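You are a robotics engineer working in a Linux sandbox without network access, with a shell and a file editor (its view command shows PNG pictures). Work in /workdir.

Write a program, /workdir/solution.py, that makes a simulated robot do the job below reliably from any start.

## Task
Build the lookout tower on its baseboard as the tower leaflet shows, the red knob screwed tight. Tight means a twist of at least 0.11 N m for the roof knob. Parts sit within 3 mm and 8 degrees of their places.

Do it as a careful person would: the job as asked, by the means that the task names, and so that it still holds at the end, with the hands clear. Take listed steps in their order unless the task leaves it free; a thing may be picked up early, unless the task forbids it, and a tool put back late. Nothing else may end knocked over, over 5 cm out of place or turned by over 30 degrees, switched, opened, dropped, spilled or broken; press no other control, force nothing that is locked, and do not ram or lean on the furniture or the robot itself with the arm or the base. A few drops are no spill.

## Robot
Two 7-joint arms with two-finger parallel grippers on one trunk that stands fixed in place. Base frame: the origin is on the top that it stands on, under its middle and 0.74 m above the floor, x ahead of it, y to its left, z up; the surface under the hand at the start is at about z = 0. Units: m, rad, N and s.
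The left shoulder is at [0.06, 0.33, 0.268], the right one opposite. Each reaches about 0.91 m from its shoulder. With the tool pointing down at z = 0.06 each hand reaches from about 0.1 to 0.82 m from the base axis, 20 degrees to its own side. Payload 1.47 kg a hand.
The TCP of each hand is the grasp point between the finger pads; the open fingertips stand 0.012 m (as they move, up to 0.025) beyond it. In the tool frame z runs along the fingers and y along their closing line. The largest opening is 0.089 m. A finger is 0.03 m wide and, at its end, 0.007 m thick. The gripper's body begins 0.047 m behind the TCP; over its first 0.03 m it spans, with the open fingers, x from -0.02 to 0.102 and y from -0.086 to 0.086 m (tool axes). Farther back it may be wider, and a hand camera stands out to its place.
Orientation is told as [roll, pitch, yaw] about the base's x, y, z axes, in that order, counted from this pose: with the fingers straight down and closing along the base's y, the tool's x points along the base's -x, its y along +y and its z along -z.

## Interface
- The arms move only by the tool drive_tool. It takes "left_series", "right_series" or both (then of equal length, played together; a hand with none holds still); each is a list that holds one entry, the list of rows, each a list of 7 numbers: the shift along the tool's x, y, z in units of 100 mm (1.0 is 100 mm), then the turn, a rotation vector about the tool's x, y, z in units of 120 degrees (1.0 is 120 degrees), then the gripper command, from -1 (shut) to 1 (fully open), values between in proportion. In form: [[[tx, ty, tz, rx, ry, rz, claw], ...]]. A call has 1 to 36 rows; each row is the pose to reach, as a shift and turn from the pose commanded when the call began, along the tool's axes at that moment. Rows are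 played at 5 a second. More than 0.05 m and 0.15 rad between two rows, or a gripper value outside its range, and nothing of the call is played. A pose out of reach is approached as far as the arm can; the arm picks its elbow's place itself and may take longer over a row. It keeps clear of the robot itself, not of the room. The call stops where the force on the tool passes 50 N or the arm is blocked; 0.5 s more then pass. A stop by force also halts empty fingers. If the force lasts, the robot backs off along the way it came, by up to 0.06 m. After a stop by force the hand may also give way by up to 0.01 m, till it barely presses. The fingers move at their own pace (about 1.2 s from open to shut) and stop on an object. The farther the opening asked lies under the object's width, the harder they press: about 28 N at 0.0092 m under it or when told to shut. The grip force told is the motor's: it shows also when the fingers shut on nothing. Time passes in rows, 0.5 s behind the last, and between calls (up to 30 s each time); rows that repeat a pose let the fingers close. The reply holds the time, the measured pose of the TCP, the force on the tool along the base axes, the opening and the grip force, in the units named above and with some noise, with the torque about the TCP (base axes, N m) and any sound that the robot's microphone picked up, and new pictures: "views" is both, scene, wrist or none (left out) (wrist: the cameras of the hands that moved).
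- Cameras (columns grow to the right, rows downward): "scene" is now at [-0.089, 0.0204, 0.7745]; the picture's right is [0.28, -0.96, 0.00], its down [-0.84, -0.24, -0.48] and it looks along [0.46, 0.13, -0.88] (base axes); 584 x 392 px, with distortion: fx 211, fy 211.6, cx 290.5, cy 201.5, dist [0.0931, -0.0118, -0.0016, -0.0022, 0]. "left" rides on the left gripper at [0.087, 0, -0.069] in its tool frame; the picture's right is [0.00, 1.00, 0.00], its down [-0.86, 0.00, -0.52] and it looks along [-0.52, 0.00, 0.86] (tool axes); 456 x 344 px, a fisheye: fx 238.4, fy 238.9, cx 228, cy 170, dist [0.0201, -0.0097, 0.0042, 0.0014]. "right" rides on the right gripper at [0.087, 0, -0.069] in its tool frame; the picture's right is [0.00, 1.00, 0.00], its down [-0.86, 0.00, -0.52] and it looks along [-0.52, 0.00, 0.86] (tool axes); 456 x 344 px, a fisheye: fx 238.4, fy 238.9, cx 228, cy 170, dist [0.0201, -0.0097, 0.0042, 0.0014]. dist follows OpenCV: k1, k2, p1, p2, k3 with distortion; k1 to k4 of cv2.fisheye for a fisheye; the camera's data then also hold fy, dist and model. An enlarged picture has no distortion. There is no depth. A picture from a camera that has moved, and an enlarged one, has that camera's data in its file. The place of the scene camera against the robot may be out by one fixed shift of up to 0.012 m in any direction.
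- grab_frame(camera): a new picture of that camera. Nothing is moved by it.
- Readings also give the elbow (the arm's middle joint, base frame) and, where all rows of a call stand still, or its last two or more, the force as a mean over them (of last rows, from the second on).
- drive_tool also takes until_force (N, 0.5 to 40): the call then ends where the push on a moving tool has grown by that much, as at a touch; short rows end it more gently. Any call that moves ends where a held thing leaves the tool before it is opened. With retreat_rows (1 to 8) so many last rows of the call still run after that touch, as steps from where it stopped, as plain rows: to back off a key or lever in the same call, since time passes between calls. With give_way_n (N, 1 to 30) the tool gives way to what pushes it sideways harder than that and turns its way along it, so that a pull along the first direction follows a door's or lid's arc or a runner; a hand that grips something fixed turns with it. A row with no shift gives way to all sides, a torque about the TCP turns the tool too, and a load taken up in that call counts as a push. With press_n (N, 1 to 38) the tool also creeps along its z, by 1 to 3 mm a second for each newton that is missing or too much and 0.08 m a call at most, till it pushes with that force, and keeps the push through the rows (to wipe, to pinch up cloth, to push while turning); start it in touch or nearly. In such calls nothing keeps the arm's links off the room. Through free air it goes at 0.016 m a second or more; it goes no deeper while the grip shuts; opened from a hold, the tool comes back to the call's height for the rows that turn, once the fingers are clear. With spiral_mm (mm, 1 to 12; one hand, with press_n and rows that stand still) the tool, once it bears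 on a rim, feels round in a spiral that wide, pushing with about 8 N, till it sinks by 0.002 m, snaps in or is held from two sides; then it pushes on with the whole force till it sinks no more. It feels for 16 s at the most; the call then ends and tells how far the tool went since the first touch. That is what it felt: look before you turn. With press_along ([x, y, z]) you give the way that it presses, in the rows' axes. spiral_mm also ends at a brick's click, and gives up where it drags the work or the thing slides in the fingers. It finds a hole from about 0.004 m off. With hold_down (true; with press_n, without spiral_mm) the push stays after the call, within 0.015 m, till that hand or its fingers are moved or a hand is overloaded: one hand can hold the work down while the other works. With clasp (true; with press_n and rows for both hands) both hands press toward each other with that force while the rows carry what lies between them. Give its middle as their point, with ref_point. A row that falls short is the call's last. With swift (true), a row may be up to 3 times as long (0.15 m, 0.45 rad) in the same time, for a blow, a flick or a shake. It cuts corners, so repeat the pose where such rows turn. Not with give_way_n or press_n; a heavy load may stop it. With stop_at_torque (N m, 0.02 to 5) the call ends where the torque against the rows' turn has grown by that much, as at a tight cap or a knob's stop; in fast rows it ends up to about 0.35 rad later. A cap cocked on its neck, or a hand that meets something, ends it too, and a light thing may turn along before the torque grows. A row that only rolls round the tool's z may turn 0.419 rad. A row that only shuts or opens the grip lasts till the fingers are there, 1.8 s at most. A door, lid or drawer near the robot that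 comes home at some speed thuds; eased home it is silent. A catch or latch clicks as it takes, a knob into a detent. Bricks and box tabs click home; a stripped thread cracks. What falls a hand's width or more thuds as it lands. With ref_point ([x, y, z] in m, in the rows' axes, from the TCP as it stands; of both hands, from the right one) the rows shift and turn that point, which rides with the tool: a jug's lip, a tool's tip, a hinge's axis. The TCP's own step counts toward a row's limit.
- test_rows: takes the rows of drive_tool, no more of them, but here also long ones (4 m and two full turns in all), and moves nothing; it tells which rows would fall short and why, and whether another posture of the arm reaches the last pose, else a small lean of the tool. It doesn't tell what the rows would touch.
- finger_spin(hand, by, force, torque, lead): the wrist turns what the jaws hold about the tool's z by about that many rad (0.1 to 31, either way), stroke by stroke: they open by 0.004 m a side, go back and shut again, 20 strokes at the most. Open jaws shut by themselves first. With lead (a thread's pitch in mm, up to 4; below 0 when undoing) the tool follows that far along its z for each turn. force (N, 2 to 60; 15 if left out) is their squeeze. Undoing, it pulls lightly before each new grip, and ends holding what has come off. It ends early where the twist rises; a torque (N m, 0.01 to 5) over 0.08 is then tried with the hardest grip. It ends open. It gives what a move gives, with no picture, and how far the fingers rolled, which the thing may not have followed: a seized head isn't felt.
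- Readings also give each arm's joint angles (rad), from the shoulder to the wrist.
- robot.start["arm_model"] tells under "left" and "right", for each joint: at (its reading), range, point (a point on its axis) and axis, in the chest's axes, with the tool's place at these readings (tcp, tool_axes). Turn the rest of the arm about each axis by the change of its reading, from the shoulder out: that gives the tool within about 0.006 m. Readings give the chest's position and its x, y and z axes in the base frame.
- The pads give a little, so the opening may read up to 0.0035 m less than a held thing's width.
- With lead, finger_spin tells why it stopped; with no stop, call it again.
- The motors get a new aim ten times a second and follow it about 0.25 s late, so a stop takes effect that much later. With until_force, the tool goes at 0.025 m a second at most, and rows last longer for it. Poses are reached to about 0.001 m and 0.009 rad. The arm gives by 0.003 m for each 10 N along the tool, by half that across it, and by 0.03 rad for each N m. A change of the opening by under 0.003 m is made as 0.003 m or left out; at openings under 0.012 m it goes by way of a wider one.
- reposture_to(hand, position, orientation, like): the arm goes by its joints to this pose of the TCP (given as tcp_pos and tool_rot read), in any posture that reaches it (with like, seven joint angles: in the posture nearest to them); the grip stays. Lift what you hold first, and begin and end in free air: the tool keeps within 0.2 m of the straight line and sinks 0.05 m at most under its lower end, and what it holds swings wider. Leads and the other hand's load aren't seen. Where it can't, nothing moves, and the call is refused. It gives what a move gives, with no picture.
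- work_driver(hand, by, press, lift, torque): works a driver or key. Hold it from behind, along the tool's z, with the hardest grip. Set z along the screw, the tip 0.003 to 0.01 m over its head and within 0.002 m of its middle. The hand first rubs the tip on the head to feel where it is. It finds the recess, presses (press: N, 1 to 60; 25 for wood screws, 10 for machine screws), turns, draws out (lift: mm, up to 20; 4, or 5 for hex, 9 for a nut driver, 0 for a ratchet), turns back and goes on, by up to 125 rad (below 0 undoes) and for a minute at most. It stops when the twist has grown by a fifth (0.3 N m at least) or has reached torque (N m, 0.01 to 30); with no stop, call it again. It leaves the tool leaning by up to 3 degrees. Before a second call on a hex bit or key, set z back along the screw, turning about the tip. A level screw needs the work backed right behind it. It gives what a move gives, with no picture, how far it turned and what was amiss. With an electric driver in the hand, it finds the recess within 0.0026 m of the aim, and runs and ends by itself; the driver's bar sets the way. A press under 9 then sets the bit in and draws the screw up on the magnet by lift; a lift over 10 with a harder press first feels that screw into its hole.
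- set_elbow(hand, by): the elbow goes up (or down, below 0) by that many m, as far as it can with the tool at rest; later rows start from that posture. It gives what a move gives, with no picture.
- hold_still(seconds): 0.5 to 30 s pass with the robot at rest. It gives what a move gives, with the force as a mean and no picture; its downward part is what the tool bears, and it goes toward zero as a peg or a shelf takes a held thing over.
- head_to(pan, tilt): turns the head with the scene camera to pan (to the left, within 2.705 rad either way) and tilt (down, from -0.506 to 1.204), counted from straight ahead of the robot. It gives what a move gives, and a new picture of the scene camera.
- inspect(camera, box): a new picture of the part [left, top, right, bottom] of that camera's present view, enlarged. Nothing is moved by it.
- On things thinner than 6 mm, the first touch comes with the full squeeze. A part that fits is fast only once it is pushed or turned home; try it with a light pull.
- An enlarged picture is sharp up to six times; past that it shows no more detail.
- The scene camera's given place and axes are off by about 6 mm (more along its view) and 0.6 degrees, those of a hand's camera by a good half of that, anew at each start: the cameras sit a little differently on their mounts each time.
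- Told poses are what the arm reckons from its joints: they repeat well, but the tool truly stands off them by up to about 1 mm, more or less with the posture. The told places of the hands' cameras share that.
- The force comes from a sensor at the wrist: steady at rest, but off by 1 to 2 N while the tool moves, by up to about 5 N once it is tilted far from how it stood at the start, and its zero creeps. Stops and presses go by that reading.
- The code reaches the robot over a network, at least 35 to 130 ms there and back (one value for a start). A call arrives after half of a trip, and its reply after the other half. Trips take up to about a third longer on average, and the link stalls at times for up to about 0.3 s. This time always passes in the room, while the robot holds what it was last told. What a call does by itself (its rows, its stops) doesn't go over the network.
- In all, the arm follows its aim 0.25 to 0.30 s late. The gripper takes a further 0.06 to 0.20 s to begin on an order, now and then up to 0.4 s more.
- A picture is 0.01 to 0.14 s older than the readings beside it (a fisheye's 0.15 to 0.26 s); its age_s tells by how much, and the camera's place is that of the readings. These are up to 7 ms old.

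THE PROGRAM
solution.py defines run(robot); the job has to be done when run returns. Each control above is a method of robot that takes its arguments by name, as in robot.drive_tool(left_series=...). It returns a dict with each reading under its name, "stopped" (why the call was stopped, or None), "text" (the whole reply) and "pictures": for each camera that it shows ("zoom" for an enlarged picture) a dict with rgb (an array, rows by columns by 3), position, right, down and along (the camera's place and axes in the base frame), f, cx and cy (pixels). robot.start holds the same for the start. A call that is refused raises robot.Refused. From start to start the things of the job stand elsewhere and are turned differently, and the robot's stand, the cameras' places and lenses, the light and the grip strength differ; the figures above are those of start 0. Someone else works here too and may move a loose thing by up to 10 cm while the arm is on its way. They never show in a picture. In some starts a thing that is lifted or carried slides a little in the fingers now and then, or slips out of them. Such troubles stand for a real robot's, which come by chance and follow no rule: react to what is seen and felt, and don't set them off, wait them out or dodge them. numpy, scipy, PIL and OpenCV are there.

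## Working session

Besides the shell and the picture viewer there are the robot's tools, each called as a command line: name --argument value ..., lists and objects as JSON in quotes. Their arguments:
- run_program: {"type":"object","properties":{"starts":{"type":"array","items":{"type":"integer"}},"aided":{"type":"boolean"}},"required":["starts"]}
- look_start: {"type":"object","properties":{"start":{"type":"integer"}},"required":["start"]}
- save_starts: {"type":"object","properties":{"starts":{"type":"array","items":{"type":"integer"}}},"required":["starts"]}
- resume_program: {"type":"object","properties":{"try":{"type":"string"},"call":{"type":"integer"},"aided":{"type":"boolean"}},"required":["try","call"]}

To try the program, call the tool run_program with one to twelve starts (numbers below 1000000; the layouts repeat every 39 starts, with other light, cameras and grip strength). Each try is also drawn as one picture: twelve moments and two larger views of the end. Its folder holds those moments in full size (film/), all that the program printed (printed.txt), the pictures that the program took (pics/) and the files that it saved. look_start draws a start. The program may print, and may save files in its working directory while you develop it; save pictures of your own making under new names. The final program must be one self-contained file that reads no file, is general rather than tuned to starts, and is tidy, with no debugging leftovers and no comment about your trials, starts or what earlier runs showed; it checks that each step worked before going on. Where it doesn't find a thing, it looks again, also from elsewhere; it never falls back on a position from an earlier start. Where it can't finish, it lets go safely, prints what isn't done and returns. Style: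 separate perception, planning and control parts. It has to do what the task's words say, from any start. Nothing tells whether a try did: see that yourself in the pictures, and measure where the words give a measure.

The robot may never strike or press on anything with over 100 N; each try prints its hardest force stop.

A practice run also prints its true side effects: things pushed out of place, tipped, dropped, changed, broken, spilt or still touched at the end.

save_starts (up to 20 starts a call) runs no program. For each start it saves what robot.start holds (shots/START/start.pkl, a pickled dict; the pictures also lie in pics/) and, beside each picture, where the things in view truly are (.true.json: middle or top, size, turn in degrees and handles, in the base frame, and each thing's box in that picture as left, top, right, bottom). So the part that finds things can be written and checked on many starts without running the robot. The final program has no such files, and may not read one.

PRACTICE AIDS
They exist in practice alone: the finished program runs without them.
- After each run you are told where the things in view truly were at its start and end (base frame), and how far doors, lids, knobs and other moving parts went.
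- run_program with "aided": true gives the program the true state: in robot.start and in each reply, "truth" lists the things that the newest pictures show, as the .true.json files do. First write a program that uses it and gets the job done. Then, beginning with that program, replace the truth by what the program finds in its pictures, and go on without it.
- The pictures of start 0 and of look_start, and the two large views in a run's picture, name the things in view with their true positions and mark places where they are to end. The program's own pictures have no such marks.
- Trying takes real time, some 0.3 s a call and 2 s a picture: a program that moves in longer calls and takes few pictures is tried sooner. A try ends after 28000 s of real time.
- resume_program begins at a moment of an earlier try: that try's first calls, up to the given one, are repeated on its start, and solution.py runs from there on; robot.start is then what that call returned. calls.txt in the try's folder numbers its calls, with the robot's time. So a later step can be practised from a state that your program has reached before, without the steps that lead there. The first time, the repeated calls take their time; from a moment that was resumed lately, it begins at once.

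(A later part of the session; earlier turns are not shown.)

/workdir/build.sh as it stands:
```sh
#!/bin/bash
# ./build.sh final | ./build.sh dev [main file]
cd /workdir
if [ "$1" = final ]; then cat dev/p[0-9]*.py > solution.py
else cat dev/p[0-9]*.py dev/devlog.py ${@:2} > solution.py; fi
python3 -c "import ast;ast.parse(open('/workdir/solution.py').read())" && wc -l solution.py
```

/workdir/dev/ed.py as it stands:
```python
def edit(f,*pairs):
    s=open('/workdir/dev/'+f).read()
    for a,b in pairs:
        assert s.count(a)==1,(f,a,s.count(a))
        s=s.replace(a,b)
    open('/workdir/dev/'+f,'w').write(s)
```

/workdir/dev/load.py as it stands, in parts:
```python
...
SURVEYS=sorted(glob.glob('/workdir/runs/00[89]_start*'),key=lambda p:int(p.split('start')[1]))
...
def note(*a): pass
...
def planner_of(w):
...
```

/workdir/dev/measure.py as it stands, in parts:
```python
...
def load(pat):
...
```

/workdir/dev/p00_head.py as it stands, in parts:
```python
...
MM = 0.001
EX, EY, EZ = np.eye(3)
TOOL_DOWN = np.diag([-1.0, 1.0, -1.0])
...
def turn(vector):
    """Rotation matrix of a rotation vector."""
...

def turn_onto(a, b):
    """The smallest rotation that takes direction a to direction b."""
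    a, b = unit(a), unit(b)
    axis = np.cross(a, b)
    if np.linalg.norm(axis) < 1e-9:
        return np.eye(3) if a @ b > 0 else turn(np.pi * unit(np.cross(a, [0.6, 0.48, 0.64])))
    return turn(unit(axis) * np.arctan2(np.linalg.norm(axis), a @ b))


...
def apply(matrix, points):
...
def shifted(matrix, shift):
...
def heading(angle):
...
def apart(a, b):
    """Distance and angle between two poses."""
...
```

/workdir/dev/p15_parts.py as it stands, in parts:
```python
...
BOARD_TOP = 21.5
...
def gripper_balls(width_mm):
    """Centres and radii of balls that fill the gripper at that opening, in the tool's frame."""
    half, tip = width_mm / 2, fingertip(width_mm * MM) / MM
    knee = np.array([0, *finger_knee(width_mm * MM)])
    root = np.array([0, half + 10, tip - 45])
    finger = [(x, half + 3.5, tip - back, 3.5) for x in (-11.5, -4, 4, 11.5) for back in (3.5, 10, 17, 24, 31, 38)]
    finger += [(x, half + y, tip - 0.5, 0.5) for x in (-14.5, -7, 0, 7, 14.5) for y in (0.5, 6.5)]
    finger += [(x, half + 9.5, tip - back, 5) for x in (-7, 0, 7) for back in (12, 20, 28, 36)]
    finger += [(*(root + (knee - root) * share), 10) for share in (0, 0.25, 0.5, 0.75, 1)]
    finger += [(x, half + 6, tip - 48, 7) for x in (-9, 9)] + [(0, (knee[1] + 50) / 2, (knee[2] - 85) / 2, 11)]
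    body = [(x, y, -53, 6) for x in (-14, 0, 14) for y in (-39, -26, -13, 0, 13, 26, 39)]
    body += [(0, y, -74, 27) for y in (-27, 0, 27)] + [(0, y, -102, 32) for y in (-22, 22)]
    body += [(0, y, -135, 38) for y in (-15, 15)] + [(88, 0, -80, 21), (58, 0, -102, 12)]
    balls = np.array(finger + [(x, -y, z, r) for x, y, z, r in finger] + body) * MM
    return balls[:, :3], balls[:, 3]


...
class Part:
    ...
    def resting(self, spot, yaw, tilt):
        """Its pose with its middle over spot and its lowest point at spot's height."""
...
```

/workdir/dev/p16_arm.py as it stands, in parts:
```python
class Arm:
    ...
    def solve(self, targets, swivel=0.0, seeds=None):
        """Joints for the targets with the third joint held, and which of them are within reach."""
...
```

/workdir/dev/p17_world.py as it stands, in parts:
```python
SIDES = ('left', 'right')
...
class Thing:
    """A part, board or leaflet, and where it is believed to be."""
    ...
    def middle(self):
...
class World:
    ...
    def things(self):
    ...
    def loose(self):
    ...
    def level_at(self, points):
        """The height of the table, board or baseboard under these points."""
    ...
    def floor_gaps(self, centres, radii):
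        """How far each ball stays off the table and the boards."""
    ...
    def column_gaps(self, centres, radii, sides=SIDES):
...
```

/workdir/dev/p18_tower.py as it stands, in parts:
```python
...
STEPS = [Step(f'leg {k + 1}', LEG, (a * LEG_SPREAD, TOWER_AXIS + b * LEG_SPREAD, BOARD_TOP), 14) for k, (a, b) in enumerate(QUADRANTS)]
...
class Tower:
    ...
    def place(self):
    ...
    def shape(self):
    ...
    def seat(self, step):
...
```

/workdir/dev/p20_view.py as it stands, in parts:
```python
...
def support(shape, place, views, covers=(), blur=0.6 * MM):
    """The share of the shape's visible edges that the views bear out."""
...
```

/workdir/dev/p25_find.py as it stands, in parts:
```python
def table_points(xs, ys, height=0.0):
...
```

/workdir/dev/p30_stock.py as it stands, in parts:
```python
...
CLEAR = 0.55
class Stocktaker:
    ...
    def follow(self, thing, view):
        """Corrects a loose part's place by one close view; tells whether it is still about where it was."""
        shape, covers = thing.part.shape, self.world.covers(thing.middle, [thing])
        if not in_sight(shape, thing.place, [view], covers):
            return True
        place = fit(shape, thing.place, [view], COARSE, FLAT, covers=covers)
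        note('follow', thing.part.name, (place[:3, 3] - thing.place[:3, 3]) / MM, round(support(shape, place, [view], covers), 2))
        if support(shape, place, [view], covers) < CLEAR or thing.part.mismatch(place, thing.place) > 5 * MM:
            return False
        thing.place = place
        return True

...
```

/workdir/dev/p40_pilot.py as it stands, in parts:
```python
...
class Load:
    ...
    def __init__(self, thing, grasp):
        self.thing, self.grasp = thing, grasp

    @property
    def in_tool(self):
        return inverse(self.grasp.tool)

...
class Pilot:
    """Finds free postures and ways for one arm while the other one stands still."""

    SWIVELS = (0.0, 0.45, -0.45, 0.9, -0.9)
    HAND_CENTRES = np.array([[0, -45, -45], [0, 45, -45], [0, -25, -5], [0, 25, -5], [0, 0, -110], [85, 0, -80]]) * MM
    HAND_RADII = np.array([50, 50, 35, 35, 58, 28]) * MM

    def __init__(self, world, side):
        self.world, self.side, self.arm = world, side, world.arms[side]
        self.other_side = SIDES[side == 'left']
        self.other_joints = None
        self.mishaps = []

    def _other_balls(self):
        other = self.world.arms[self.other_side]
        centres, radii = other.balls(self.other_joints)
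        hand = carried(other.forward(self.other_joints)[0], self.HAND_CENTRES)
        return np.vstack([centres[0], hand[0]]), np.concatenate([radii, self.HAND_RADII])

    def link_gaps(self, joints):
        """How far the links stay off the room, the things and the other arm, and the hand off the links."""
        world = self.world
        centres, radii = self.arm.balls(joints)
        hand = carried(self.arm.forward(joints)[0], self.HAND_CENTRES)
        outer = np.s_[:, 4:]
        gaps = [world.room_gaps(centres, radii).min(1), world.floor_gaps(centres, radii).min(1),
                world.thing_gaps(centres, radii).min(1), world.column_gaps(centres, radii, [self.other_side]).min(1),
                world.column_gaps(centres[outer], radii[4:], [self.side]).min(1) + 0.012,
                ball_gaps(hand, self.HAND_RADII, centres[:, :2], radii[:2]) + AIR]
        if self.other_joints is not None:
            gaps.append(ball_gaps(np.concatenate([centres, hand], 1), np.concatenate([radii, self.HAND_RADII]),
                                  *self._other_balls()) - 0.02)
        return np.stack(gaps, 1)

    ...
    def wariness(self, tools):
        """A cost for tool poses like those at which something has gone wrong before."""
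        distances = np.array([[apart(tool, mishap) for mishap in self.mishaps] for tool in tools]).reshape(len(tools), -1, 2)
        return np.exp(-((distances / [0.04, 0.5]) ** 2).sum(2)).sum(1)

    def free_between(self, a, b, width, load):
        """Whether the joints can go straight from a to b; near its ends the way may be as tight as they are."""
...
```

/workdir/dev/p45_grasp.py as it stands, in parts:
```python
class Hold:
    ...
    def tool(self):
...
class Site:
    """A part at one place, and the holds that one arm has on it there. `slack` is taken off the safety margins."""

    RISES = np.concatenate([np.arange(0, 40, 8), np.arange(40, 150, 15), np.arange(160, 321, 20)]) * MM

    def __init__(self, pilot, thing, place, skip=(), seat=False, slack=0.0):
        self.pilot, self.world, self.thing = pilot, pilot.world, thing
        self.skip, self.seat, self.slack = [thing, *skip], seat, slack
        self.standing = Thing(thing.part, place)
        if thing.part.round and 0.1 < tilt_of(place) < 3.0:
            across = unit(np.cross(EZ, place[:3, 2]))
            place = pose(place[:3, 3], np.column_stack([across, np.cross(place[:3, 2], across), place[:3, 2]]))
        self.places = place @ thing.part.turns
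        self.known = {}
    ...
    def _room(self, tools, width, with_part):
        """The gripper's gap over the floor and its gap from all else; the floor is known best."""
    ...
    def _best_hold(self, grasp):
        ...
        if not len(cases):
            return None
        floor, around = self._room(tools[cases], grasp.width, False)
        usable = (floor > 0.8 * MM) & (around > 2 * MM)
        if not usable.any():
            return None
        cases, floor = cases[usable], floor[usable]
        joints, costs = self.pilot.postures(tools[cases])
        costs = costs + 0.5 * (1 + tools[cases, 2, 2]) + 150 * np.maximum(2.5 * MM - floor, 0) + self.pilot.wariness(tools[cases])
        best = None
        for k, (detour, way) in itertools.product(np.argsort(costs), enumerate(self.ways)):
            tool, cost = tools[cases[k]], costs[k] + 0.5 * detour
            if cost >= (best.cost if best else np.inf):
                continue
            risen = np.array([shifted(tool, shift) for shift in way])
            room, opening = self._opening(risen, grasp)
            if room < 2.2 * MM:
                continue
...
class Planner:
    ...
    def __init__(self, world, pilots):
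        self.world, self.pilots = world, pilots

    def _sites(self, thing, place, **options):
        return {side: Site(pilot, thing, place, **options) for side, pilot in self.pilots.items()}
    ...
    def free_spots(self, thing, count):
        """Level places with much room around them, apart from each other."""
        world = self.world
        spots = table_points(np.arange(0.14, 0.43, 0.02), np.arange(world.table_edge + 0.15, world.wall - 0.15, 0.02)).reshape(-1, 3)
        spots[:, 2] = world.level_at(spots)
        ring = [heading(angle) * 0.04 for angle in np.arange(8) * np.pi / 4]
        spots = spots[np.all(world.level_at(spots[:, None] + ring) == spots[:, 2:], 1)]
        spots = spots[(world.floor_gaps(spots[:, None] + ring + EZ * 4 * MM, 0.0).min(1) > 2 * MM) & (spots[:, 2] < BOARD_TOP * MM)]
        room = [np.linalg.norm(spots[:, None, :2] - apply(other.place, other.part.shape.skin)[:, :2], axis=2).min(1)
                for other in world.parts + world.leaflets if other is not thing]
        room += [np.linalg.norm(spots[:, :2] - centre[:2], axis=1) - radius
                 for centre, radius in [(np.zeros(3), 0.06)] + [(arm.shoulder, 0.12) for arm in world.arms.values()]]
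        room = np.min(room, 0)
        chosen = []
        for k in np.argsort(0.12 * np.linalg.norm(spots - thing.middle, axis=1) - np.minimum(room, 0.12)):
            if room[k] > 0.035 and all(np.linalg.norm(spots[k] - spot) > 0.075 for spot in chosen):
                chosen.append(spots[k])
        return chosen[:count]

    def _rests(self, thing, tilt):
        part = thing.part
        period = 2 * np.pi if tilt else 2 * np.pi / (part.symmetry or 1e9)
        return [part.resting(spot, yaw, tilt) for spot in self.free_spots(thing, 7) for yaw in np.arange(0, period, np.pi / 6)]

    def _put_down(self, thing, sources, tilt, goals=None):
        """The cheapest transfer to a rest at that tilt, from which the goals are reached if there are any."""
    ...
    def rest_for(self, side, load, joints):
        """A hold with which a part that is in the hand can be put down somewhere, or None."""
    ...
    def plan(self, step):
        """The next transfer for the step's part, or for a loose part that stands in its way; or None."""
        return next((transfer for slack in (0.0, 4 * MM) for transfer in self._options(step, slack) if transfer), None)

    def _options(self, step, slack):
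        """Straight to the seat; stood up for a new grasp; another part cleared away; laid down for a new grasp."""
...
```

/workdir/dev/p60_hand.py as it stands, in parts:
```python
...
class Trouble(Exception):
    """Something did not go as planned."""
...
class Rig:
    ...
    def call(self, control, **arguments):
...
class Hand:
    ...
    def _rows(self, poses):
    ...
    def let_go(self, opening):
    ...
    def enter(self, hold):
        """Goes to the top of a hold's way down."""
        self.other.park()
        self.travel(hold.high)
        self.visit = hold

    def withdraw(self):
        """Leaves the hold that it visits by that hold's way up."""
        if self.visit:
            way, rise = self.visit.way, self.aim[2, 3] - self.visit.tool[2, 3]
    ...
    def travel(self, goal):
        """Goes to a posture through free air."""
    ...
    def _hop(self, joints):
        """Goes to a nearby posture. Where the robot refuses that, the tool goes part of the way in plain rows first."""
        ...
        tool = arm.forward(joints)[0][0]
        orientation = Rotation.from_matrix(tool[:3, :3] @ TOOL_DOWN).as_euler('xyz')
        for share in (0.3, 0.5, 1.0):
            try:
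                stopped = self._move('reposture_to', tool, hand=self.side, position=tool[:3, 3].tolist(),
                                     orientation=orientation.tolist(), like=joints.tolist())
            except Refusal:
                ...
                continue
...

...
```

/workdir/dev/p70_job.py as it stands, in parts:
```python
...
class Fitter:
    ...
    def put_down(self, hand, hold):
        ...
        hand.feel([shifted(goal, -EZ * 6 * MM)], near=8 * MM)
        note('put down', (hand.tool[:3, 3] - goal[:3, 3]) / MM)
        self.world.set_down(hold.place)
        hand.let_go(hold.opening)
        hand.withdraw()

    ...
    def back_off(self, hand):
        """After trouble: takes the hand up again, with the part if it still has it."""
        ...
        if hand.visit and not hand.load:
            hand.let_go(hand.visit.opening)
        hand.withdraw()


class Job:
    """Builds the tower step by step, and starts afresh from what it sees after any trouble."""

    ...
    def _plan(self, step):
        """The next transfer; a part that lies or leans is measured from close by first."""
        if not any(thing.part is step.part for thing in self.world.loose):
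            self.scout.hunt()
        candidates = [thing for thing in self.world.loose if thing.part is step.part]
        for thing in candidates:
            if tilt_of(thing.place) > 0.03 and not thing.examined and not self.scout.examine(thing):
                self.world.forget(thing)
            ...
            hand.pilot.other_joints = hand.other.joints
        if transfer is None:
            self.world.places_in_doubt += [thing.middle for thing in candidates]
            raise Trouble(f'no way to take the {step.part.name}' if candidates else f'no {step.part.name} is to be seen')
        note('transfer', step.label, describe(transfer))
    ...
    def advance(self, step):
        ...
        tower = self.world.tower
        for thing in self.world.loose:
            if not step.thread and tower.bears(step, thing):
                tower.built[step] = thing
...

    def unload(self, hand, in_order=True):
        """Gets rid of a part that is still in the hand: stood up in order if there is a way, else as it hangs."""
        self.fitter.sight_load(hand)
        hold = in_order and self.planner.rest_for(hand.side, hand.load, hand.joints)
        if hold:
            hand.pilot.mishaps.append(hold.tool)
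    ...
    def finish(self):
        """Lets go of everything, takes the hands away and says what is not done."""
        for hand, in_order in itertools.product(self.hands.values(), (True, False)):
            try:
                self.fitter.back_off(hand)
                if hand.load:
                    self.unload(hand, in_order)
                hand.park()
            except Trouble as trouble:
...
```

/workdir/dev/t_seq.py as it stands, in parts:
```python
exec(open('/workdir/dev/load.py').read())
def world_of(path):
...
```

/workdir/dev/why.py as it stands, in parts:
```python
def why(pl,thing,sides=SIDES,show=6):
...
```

View /tmp/m.png

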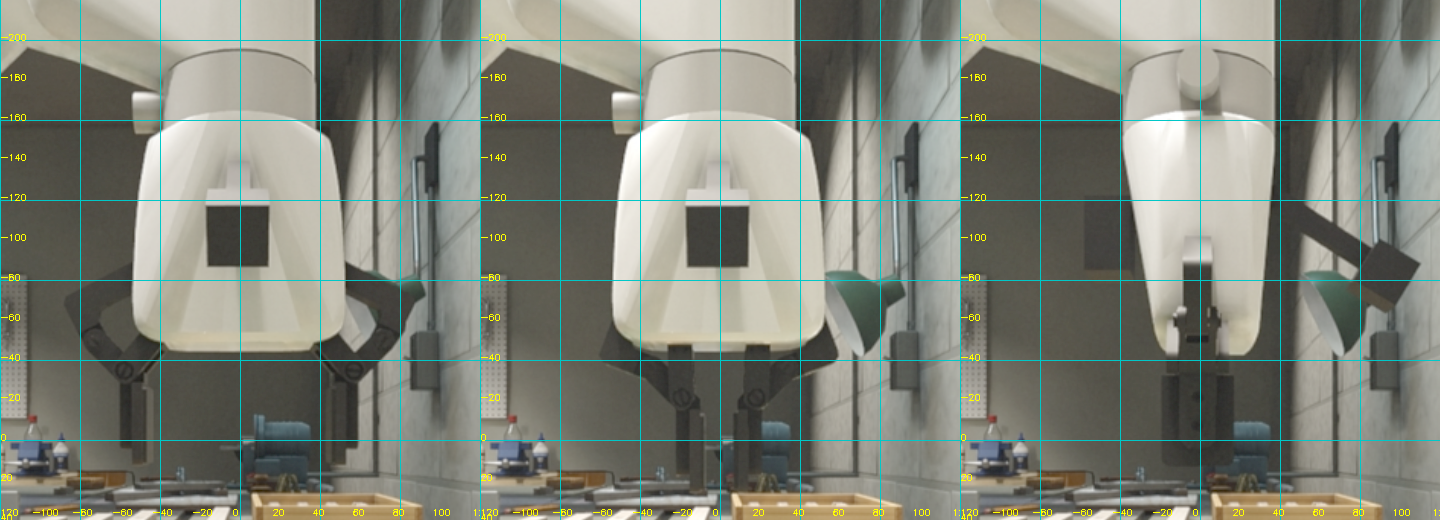

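```bash
cd /workdir/dev && cat > /tmp/e1.py <<'EOF'
import sys; sys.path.insert(0,'/workdir/dev')
from ed import edit
edit('p15_parts.py',
("""    body += [(0, y, -135, 38) for y in (-15, 15)] + [(88, 0, -80, 21), (58, 0, -102, 12)]
""","""    body += [(0, y, -135, 38) for y in (-15, 15)] + [(88, 0, -80, 21), (58, 0, -102, 12), (0, -44, -166, 12), (0, 44, -166, 12)]
    body += [(-54, y, z, 3) for y in (-13, 0, 13) for z in (-87, -103, -119)] + [(-41, 0, -103, 16)]
"""))
edit('p00_head.py',
("""def turn_onto(a, b):""","""def roll_pitch_yaw(matrix):
    yaw = np.arctan2(matrix[1, 0], matrix[0, 0])
    rest = turn(-EZ * yaw) @ matrix
    return [float(angle) for angle in (np.arctan2(-rest[1, 2], rest[1, 1]), np.arctan2(-rest[2, 0], rest[0, 0]), yaw)]


def turn_onto(a, b):"""))
edit('p40_pilot.py',
("""        self.thing, self.grasp = thing, grasp

    @property
    def in_tool""","""        self.thing, self.grasp = thing, grasp
        self.rests_tried = 0

    @property
    def in_tool"""),
("""                world.column_gaps(centres[outer], radii[4:], [self.side]).min(1) + 0.012,
""","""                world.column_gaps(hand, self.HAND_RADII + self.SELF_GUARD, [self.other_side]).min(1),
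                world.column_gaps(centres[outer], radii[4:], [self.side]).min(1) + 0.012,
"""),
("""    HAND_RADII = np.array([50, 50, 35, 35, 58, 28]) * MM
""","""    HAND_RADII = np.array([50, 50, 35, 35, 58, 28]) * MM
    SELF_GUARD = 0.048
"""),
("""        distances = np.array([[apart(tool, mishap) for mishap in self.mishaps] for tool in tools]).reshape(len(tools), -1, 2)
        return np.exp(-((distances / [0.04, 0.5]) ** 2).sum(2)).sum(1)
""","""        distances = np.array([[apart(tool, mishap) for mishap in self.mishaps] for tool in tools]).reshape(len(tools), -1, 2)
        near, alike = np.moveaxis(np.exp(-(distances / [0.04, 0.5]) ** 2), 2, 0)
        return (near * (0.6 + 0.8 * alike)).sum(1)
"""))
edit('p45_grasp.py',
("""        costs = costs + 0.5 * (1 + tools[cases, 2, 2]) + 150 * np.maximum(2.5 * MM - floor, 0) + self.pilot.wariness(tools[cases])
""","""        wariness = self.pilot.wariness(tools[cases])
        costs = costs + 0.5 * (1 + tools[cases, 2, 2]) + 150 * np.maximum(2.5 * MM - floor, 0) + wariness
        if not (self.seat or self.slack):
            costs[wariness > self.TOO_WARY] = np.inf
"""),
("""np.arange(160, 321, 20)]) * MM
""","""np.arange(160, 321, 20)]) * MM
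    TOO_WARY = 1.7
"""),
("""        ring = [heading(angle) * 0.04 for angle in np.arange(8) * np.pi / 4]
        spots = spots[np.all(world.level_at(spots[:, None] + ring) == spots[:, 2:], 1)]
        spots = spots[(world.floor_gaps(spots[:, None] + ring + EZ * 4 * MM, 0.0).min(1) > 2 * MM) & (spots[:, 2] < BOARD_TOP * MM)]
""","""        disc = table_points(*[np.arange(-40, 41, 8) * MM] * 2).reshape(-1, 3)
        disc = disc[np.linalg.norm(disc, axis=1) < 41 * MM]
        spots = spots[np.all(world.level_at(spots[:, None] + disc) == spots[:, 2:], 1) & (spots[:, 2] < BOARD_TOP * MM)]
        spots = spots[world.floor_gaps(spots[:, None] + disc + EZ * 6 * MM, 0.0).min(1) > 4 * MM]
"""),
("""        return [part.resting(spot, yaw, tilt) for spot in self.free_spots(thing, 7) for yaw in np.arange(0, period, np.pi / 6)]
""","""        rests = [part.resting(spot, yaw, tilt) for spot in self.free_spots(thing, 7) for yaw in np.arange(0, period, np.pi / 6)]
        return [rest for rest in rests if self.world.floor_gaps(apply(rest, part.shape.skin) + EZ * 5 * MM, 0.0).min() > 4 * MM]
"""))
edit('p60_hand.py',
("""        self.travel(hold.high)
        self.visit = hold
""","""        self.travel(hold.high)
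        way = [shifted(hold.tool, shift) for shift in hold.way[::2]]
        if 'fall short' in self.rig.call('test_rows', **self._rows(way[::-1] + way))['text']:
            raise Trouble('the arm cannot get down there and up again')
        self.visit = hold
"""),
("""        orientation = Rotation.from_matrix(tool[:3, :3] @ TOOL_DOWN).as_euler('xyz')
""",""),
("orientation=orientation.tolist(), like","orientation=roll_pitch_yaw(tool[:3, :3] @ TOOL_DOWN), like"))
edit('p30_stock.py',
("if support(shape, place, [view], covers) < CLEAR or thing.part.mismatch","if support(shape, place, [view], covers) < CLEAR - 0.07 or thing.part.mismatch"))
edit('p70_job.py',
("""        note('put down', (hand.tool[:3, 3] - goal[:3, 3]) / MM)
""","""        note('put down', (hand.tool[:3, 3] - goal[:3, 3]) / MM)
        if hand.tool[2, 3] > goal[2, 3] + 4.5 * MM:
            raise Trouble(f'the {hand.load.thing.part.name} does not get down to the table')
"""),
("""            hand.let_go(hand.visit.opening)
        hand.withdraw()
""","""            hand.let_go(hand.visit.opening)
        try:
            hand.withdraw()
        finally:
            hand.visit = None
"""),
("""    def unload(self, hand, in_order=True):""","""    def unload(self, hand):"""),
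("""        hold = in_order and self.planner.rest_for(hand.side, hand.load, hand.joints)
""","""        hand.load.rests_tried += 1
        hold = hand.load.rests_tried <= 2 and self.planner.rest_for(hand.side, hand.load, hand.joints)
"""),
("""        for hand, in_order in itertools.product(self.hands.values(), (True, False)):
            try:
                self.fitter.back_off(hand)
                if hand.load:
                    self.unload(hand, in_order)
""","""        for hand in [*self.hands.values()] * 3:
            try:
                self.fitter.back_off(hand)
                if hand.load:
                    self.unload(hand)
"""))
EOF
python3 /tmp/e1.py; grep -n 'def table_points' -A5 p2*.py; cat t_seq.py; grep -c . ../runs/018_start30/log.txt; python3 -c "
import pickle
print(pickle.load(open('/workdir/runs/018_start30/probe.pkl','rb'))[0]['text'][:300])"
```

```text
p25_find.py:3:def table_points(xs, ys, height=0.0):
p25_find.py-4-    x, y = np.meshgrid(xs, ys, indexing='ij')
p25_find.py-5-    return np.stack([x, y, np.full_like(x, height)], -1)
p25_find.py-6-
p25_find.py-7-
p25_find.py-8-def learn_table_tint(view):
exec(open('/workdir/dev/load.py').read())
def world_of(path):
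    start=pickle.load(open(path+'/start.pkl','rb')); d=pickle.load(open(path+'/world.pkl','rb'))
    w=World(start,d['wall']); w.wall_doubt=0.008
    for l,(P,m) in zip(w.leaflets,d['leaflets']): l.place,l.margin=P,m
    w.boards=[Thing(PARTS[n],P) for n,P in d['boards']]; w.parts=[Thing(PARTS[n],P) for n,P in d['parts']]
    w.tower=Tower(w.parts[0])
    return w
def simulate(w,label,verbose=True,steps=STEPS):
    pl=planner_of(w); out=[]; t0=time.time()
    for step in steps:
        for k in range(6):
            t1=time.time(); tr=pl.plan(step)
            if tr is None: out.append(f'{step.label} NOPLAN {time.time()-t1:.0f}s'); break
            d=describe(tr)+(f' {time.time()-t1:.0f}s' if time.time()-t1>3 else '')
            if verbose or tr.cost>2 or not tr.final: out.append(d)
            tr.thing.place=tr.put.place
            if tr.final: w.tower.built[step]=tr.thing; break
        else: out.append('LOOP')
    print(label,f'{time.time()-t0:.0f}s',' | '.join(out),flush=True)
if __name__=='__main__':
    for path in SURVEYS:
        if len(sys.argv)>1 and path.split('start')[1] not in sys.argv[1:]: continue
        simulate(world_of(path),path.split('start')[1],len(sys.argv)==2)
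218
right hand would fall short: row 21, 22, 23, 24, 25, 26, 27, 28, 29, 30 (row 21: the arm would meet the other arm; short by 0.005 m and 0.0 rad; no clear posture reaches the last pose from here)
```

```bash
cd /workdir/dev && (timeout 570 python3 t_seq.py 0 1 9 10 11 12 13 > /tmp/a.txt 2>&1 & timeout 570 python3 t_seq.py 14 16 17 21 29 30 34 > /tmp/b.txt 2>&1; wait); cat /tmp/a.txt /tmp/b.txt | cut -c1-900
```

```text
0 62s knob r 39°/54/0.3>39°/54/0.2 REST[ 0.27 -0.21]t81 35s | knob r 31°/54/0.8>50°/54/0.7 REST[ 0.28 -0.22]t0 15s | ladde l 3°/68/0.5>45°/68/0.1 REST[0.4  0.42]t0
1 112s knob l 67°/62/2.1>6°/62/0.4 REST[ 0.37 -0.24]t81 91s | knob r 41°/54/0.4>40°/54/0.1 REST[ 0.38 -0.22]t0 13s
9 18s platf r 26°/40/2.0>30°/40/0.1 | knob r 32°/54/0.2>50°/54/0.6 REST[ 0.34 -0.36]t0 10s
10 31s knob r 40°/54/0.4>40°/54/0.1 REST[ 0.34 -0.14]t0 9s | ladde l 32°/68/0.2>60°/68/1.1 REST[0.14 0.58]t0 12s
11 51s looko r 35°/84/1.9>45°/84/0.1 | knob r 7°/54/0.2>17°/54/0.1 REST[ 0.3  -0.43]t81 21s | knob r 11°/54/0.2>70°/54/1.3 REST[ 0.3  -0.45]t0 16s | ladde l 30°/68/0.2>30°/68/0.1 REST[0.28 0.23]t0 4s
12 37s platf r 24°/40/1.0>30°/40/0.1 | looko r 45°/84/1.9>45°/84/0.1 | knob r 15°/54/0.0>15°/54/0.0 REST[ 0.34 -0.35]t81 19s | knob r 11°/54/0.2>70°/54/1.2 REST[ 0.34 -0.36]t0 11s | ladder NOPLAN 1s
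13 16s knob r 5°/54/0.1>50°/54/0.5 REST[ 0.38 -0.29]t0 9s
14 27s looko r 30°/84/1.1>30°/84/0.1 | knob r 11°/54/0.7>70°/54/1.2 REST[ 0.32 -0.34]t0 13s | ladde l 45°/68/0.7>45°/68/0.7 REST[0.3  0.38]t0 5s
16 23s knob r 23°/54/0.0>60°/54/0.7 REST[ 0.38 -0.47]t0 10s | ladde l 1°/68/0.4>60°/68/0.3 REST[0.38 0.17]t0
17 25s leg l 30°/32/1.1>30°/42/0.1 | leg l 45°/32/0.7>45°/42/0.1 REST[0.42 0.12]t0 3s | knob r 42°/54/0.2>40°/54/0.4 REST[ 0.3  -0.36]t0 12s
21 47s looko r 30°/84/1.5>30°/84/0.1 | knob r 0°/54/0.8>1°/54/0.1 REST[ 0.37 -0.27]t81 26s | knob r 11°/54/0.2>70°/54/1.5 REST[ 0.36 -0.28]t0 12s | ladde l 29°/37/0.3>60°/37/1.1 REST[0.32 0.38]t0
29 34s looko r 34°/84/0.8>45°/84/0.1 | knob r 15°/54/1.0>15°/54/0.0 REST[ 0.38 -0.25]t81 14s | knob r 11°/54/0.2>70°/54/1.1 REST[ 0.38 -0.26]t0 12s
30 47s leg l 45°/32/1.4>45°/42/0.1 REST[0.38 0.12]t0 3s | platf r 30°/40/1.3>30°/40/0.1 | knob r 15°/54/0.3>15°/54/0.0 REST[ 0.28 -0.42]t81 24s | knob r 21°/54/0.4>60°/54/1.1 REST[ 0.28 -0.44]t0 15s
34 100s knob r 2°/54/2.2>70°/54/2.0 REST[ 0.35 -0.01]t110 80s | knob l 40°/54/0.7>70°/54/1.4 REST[ 0.34 -0.02]t0 12s
```

```bash
cd /workdir/dev && cat why.py; ls ../runs/017_start12/film | head -20; python3 v_at.py 017_start12:386:388:394
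```

```text
def why(pl,thing,sides=SIDES,show=6):
  for side in sides:
    S=Site(pl.pilots[side],thing,thing.place); c=collections.Counter(); best=[]
    for g in thing.part.grasps:
        tools=S.places@g.tool; cases=np.flatnonzero(tools[:,2,2]<0.1)
        if not len(cases): c['up']+=1; continue
        fl,ar=S._room(tools[cases],g.width,False); ok=(fl>0.8*MM)&(ar>2*MM)
        k=np.argmax(np.minimum(fl-0.8*MM,ar-2*MM)); best.append((round(min(fl[k]-0.8*MM,ar[k]-2*MM)/MM,1),round(fl[k]/MM,1),round(ar[k]/MM,1),round(g.width/MM),tools[cases[k],:3,2].round(2).tolist(),tools[cases[k],:3,1].round(2).tolist()))
        if not ok.any(): c['floor' if (fl<0.8*MM).all() else 'around']+=1; continue
        j,cost=S.pilot.postures(tools[cases[ok]])
        if not np.isfinite(cost).any():
            jj,re=S.pilot.arm.solve(tools[cases[ok]]); c['posture' if re.any() else 'reach']+=1
            continue
        h=S.hold(g)
        if h: c['ok' if S.pilot.route(S.pilot.parking,h.high,h.opening) else 'route']+=1
        else:
            t=tools[cases[ok]][np.argmin(cost)]; room=max(S._opening(np.array([shifted(t,s) for s in way]),g) for way in S.ways)
            c['opening' if room[0]<2.2*MM else 'way']+=1
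    print(side,dict(c)); 
  for b in sorted(best,reverse=True)[:show]: print('  ',b)
00_0s.png
01_35s.png
02_64s.png
03_146s.png
04_191s.png
05_278s.png
06_351s.png
07_490s.png
08_613s.png
09_920s.png
10_1085s.png
11_1219s.png
```

View /tmp/m.png

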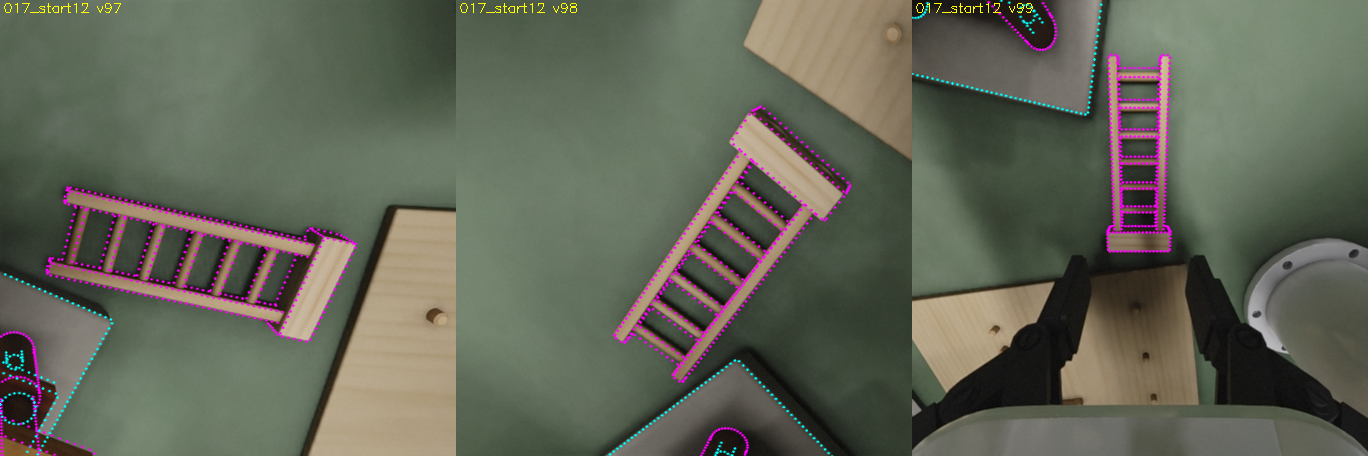

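```bash
cd /workdir/dev && cat > /tmp/w12.py <<'EOF'
import sys; sys.argv=['x']
src=open('/workdir/dev/t_seq.py').read().split("if __name__")[0]; exec(src); exec(open('/workdir/dev/why.py').read())
np.set_printoptions(precision=3,suppress=True,linewidth=200)
w=world_of([p for p in SURVEYS if p.endswith('start12')][0])
for st in STEPS[:-1]:
    t=[t for t in w.loose if t.part is st.part][0]; t.place=w.tower.seat(st); w.tower.built[st]=t
pl=planner_of(w); th=w.loose[0]; print(th.middle,th.place[:3,2],w.tower.place[:3,3])
why(pl,th,show=0)
for side in SIDES:
    S=Site(pl.pilots[side],th,th.place); P=S.pilot
    rows=[]
    for g in th.part.grasps:
        tools=S.places@g.tool; tools=tools[tools[:,2,2]<0.1]
        if not len(tools): continue
        fl,ar=S._room(tools,g.width,False); tools=tools[(fl>0.8*MM)&(ar>2*MM)]
        for t in tools:
            for sw in P.SWIVELS:
                j,ok=P.arm.solve([t],sw)
                if ok[0]: gp=P.link_gaps(j)[0]; rows.append((gp.min(),sw,t[:3,3],t[:3,2],gp))
    for r in sorted(rows,key=lambda r:-r[0])[:5]: print(side,*r)
EOF
python3 /tmp/w12.py
```

```text
[0.197 0.174 0.007] [-0.198 -0.98  -0.032] [0.271 0.035 0.   ]
left {'floor': 134, 'around': 16, 'reach': 13}
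right {'floor': 134, 'around': 16, 'posture': 6, 'reach': 7}
right -0.004756753274955228 0.0 [0.195 0.162 0.028] [ 0.009  0.031 -0.999] [-0.005  0.06   0.005  0.06   0.02   0.072  0.391  0.091]
right -0.007407635668826795 0.0 [0.196 0.172 0.027] [ 0.009  0.031 -0.999] [-0.007  0.06   0.007  0.058  0.012  0.072  0.396  0.088]
right -0.007931579565244706 0.0 [0.197 0.172 0.025] [ 0.009  0.031 -0.999] [-0.008  0.06   0.007  0.058  0.012  0.072  0.397  0.089]
right -0.009216609660543607 0.45 [0.198 0.181 0.029] [ 0.009  0.031 -0.999] [ 0.047  0.06  -0.009  0.052  0.005  0.072  0.401  0.085]
right -0.009372391737804076 0.0 [0.198 0.181 0.029] [ 0.009  0.031 -0.999] [-0.009  0.06   0.009  0.052  0.005  0.072  0.401  0.085]
```

```bash
cd /workdir/dev && cat > /tmp/e2.py <<'EOF'
import sys; sys.path.insert(0,'/workdir/dev')
from ed import edit
edit('p45_grasp.py',
('''        """The next transfer for the step's part, or for a loose part that stands in its way; or None."""
        return next((transfer for slack in (0.0, 4 * MM) for transfer in self._options(step, slack) if transfer), None)
''','''        """The next transfer for the step's part, or for a loose part that has to be moved first; or None."""
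        return next(filter(None, itertools.chain(self._rescues(step), self._options(step, 0.0), self._options(step, 4 * MM))), None)

    def _rescues(self, step):
        """Parts for later steps are moved out while the tower does not yet shut them in."""
        for thing in self.world.loose:
            if thing.part is not step.part and self._will_be_shut_in(thing):
                sources = self._sites(thing, thing.place)
                yield from (self._put_down(thing, sources, tilt) for tilt in thing.part.stages)

    def _will_be_shut_in(self, thing):
        """Whether no hand will have an easy hold on the part once the tower is built up to its step."""
        tower = self.world.tower
        if np.linalg.norm(thing.middle[:2] - tower.place[:2, 3]) > 0.25:
            return False
        earlier = itertools.takewhile(lambda step: step.part is not thing.part, tower.steps_left)
        later = copy.copy(self.world)
        later.parts = tower.things + [Thing(step.part, tower.seat(step)) for step in earlier]
        sites = [Site(pilot.in_world(later), thing, thing.place) for pilot in self.pilots.values()]
        holds = (site.hold(grasp) for grasp in thing.part.grasps for site in sites)
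        return not any(hold and hold.cost < self.GOOD_ENOUGH for hold in holds)
'''))
edit('p40_pilot.py',
('''    def _other_balls(self):''','''    def in_world(self, world):
        """The same pilot among other things."""
        pilot = copy.copy(self)
        pilot.world = world
        return pilot

    def _other_balls(self):'''))
edit('p70_job.py',
('''        """The next transfer; a part that lies or leans is measured from close by first."""''','''        """The next transfer; parts that lie or lean are measured from close by first."""'''),
('''        candidates = [thing for thing in self.world.loose if thing.part is step.part]
        for thing in candidates:
''','''        for thing in self.world.loose:
'''),
('''        if transfer is None:
''','''        if transfer is None:
            candidates = [thing for thing in self.world.loose if thing.part is step.part]
'''))
EOF
python3 /tmp/e2.py; cat t_plan.py | head -50; timeout 300 python3 t_seq.py 12 | cut -c1-1200
```

```text
src=open('/workdir/dev/t_find.py').read(); exec(src[:src.index('ims=[]')])
cache=pickle.load(open('/workdir/dev/calib.pkl','rb'))
import os
def build(path):
    s=int(path.split('start')[1]); R=Run(path); w=R.world
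    for side in SIDES: P,R.dev[side].mount,R.dev[side].table_tint=cache[s,side]
    w.parts.append(Thing(BASEBOARD,yawed([*P[:2,3],0],yaw_of(P)))); K=Stocktaker(w); vs=R.views[5:9]+R.views[14:18]+[R.views[0],R.views[9]]
    t0=time.time(); K.find_furniture(vs); t1=time.time(); miss=K.find_missing(vs); t2=time.time()
    out=[]
    for th in w.parts[1:]+w.leaflets:
        ts=[t for t in truth(R)+things(s) if NAMES.get(t['name'],LEAFLET if 'leaflet' in t['name'] else None) is th.part]
        if not ts: continue
        t=min(ts,key=lambda t:np.linalg.norm(th.middle-t['centre'])); e=np.linalg.norm(th.middle-t['centre'])*1000; dt=np.degrees(tilt_of(th.place))-t['tilt']
        if 400>e>2.5 or abs(dt)>2.5: out.append(f'{th.part.name} e{np.round((th.middle-t["centre"])*1000,1)} tilt {t["tilt"]}{dt:+.1f}')
    print(s,f'wall {w.wall:.3f} {t1-t0:.0f}s {t2-t1:.0f}s missing',[p.name for p in miss],out,flush=True)
    pickle.dump(dict(wall=w.wall,leaflets=[(t.place,t.margin) for t in w.leaflets],boards=[(t.part.name,t.place) for t in w.boards],parts=[(t.part.name,t.place) for t in w.parts]),open(path+'/world.pkl','wb'))
if __name__=='__main__':
    for path in SURVEYS:
        if len(sys.argv)>1 and path.split('start')[1] not in sys.argv[1:]: continue
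        build(path)
12 36s ladde l 32°/68/0.1>60°/68/0.6 REST[0.38 0.2 ]t0 | leg l 15°/42/0.1>15°/42/0.0 | leg l 15°/42/0.3>15°/42/0.0 | leg l 30°/42/0.1>30°/42/0.1 | leg l 30°/42/0.1>30°/42/0.1 | brace l 0°/52/0.0>0°/52/0.0 | platf r 24°/40/1.0>30°/40/0.1 | looko r 45°/84/1.9>45°/84/0.1 | roof r 0°/56/0.0>0°/56/0.0 | knob r 15°/54/0.0>15°/54/0.0 REST[ 0.34 -0.35]t81 19s | knob r 11°/54/0.2>70°/54/1.2 REST[ 0.34 -0.36]t0 11s | knob r 0°/54/0.3>0°/54/0.0 | ladde l 15°/68/0.0>15°/68/0.0
```

```bash
cd /workdir/dev && cat > /tmp/e3.py <<'EOF'
import sys; sys.path.insert(0,'/workdir/dev')
from ed import edit
edit('p45_grasp.py',
('''            if thing.part is not step.part and self._will_be_shut_in(thing):
                sources = self._sites(thing, thing.place)
                yield from (self._put_down(thing, sources, tilt) for tilt in thing.part.stages)
''','''            if thing.part is not step.part and self.rescued[thing.part] < 3 and self._will_be_shut_in(thing):
                sources = self._sites(thing, thing.place)
                for transfer in filter(None, (self._put_down(thing, sources, tilt) for tilt in thing.part.stages)):
                    self.rescued[thing.part] += 1
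                    yield transfer
'''),
('''        self.world, self.pilots = world, pilots
''','''        self.world, self.pilots = world, pilots
        self.rescued = collections.Counter()
'''))
edit('p15_parts.py',("[(-54, y, z, 3) for","[(-54, y, z, 4.5) for"))
EOF
python3 /tmp/e3.py; cd ..; ./build.sh dev; python3 - <<'EOF'
exec(open('/workdir/dev/load.py').read())
for k in range(2000):
    R=Rotation.random().as_matrix() if k%2 else turn(EZ*k)@turn(EY*np.pi/2*(-1)**(k//2))@turn(EX*k*0.3)
    assert np.allclose(Rotation.from_euler('xyz',roll_pitch_yaw(R)).as_matrix(),R,atol=1e-6)
print('ok')
EOF
```

```text
2657 solution.py
ok
```

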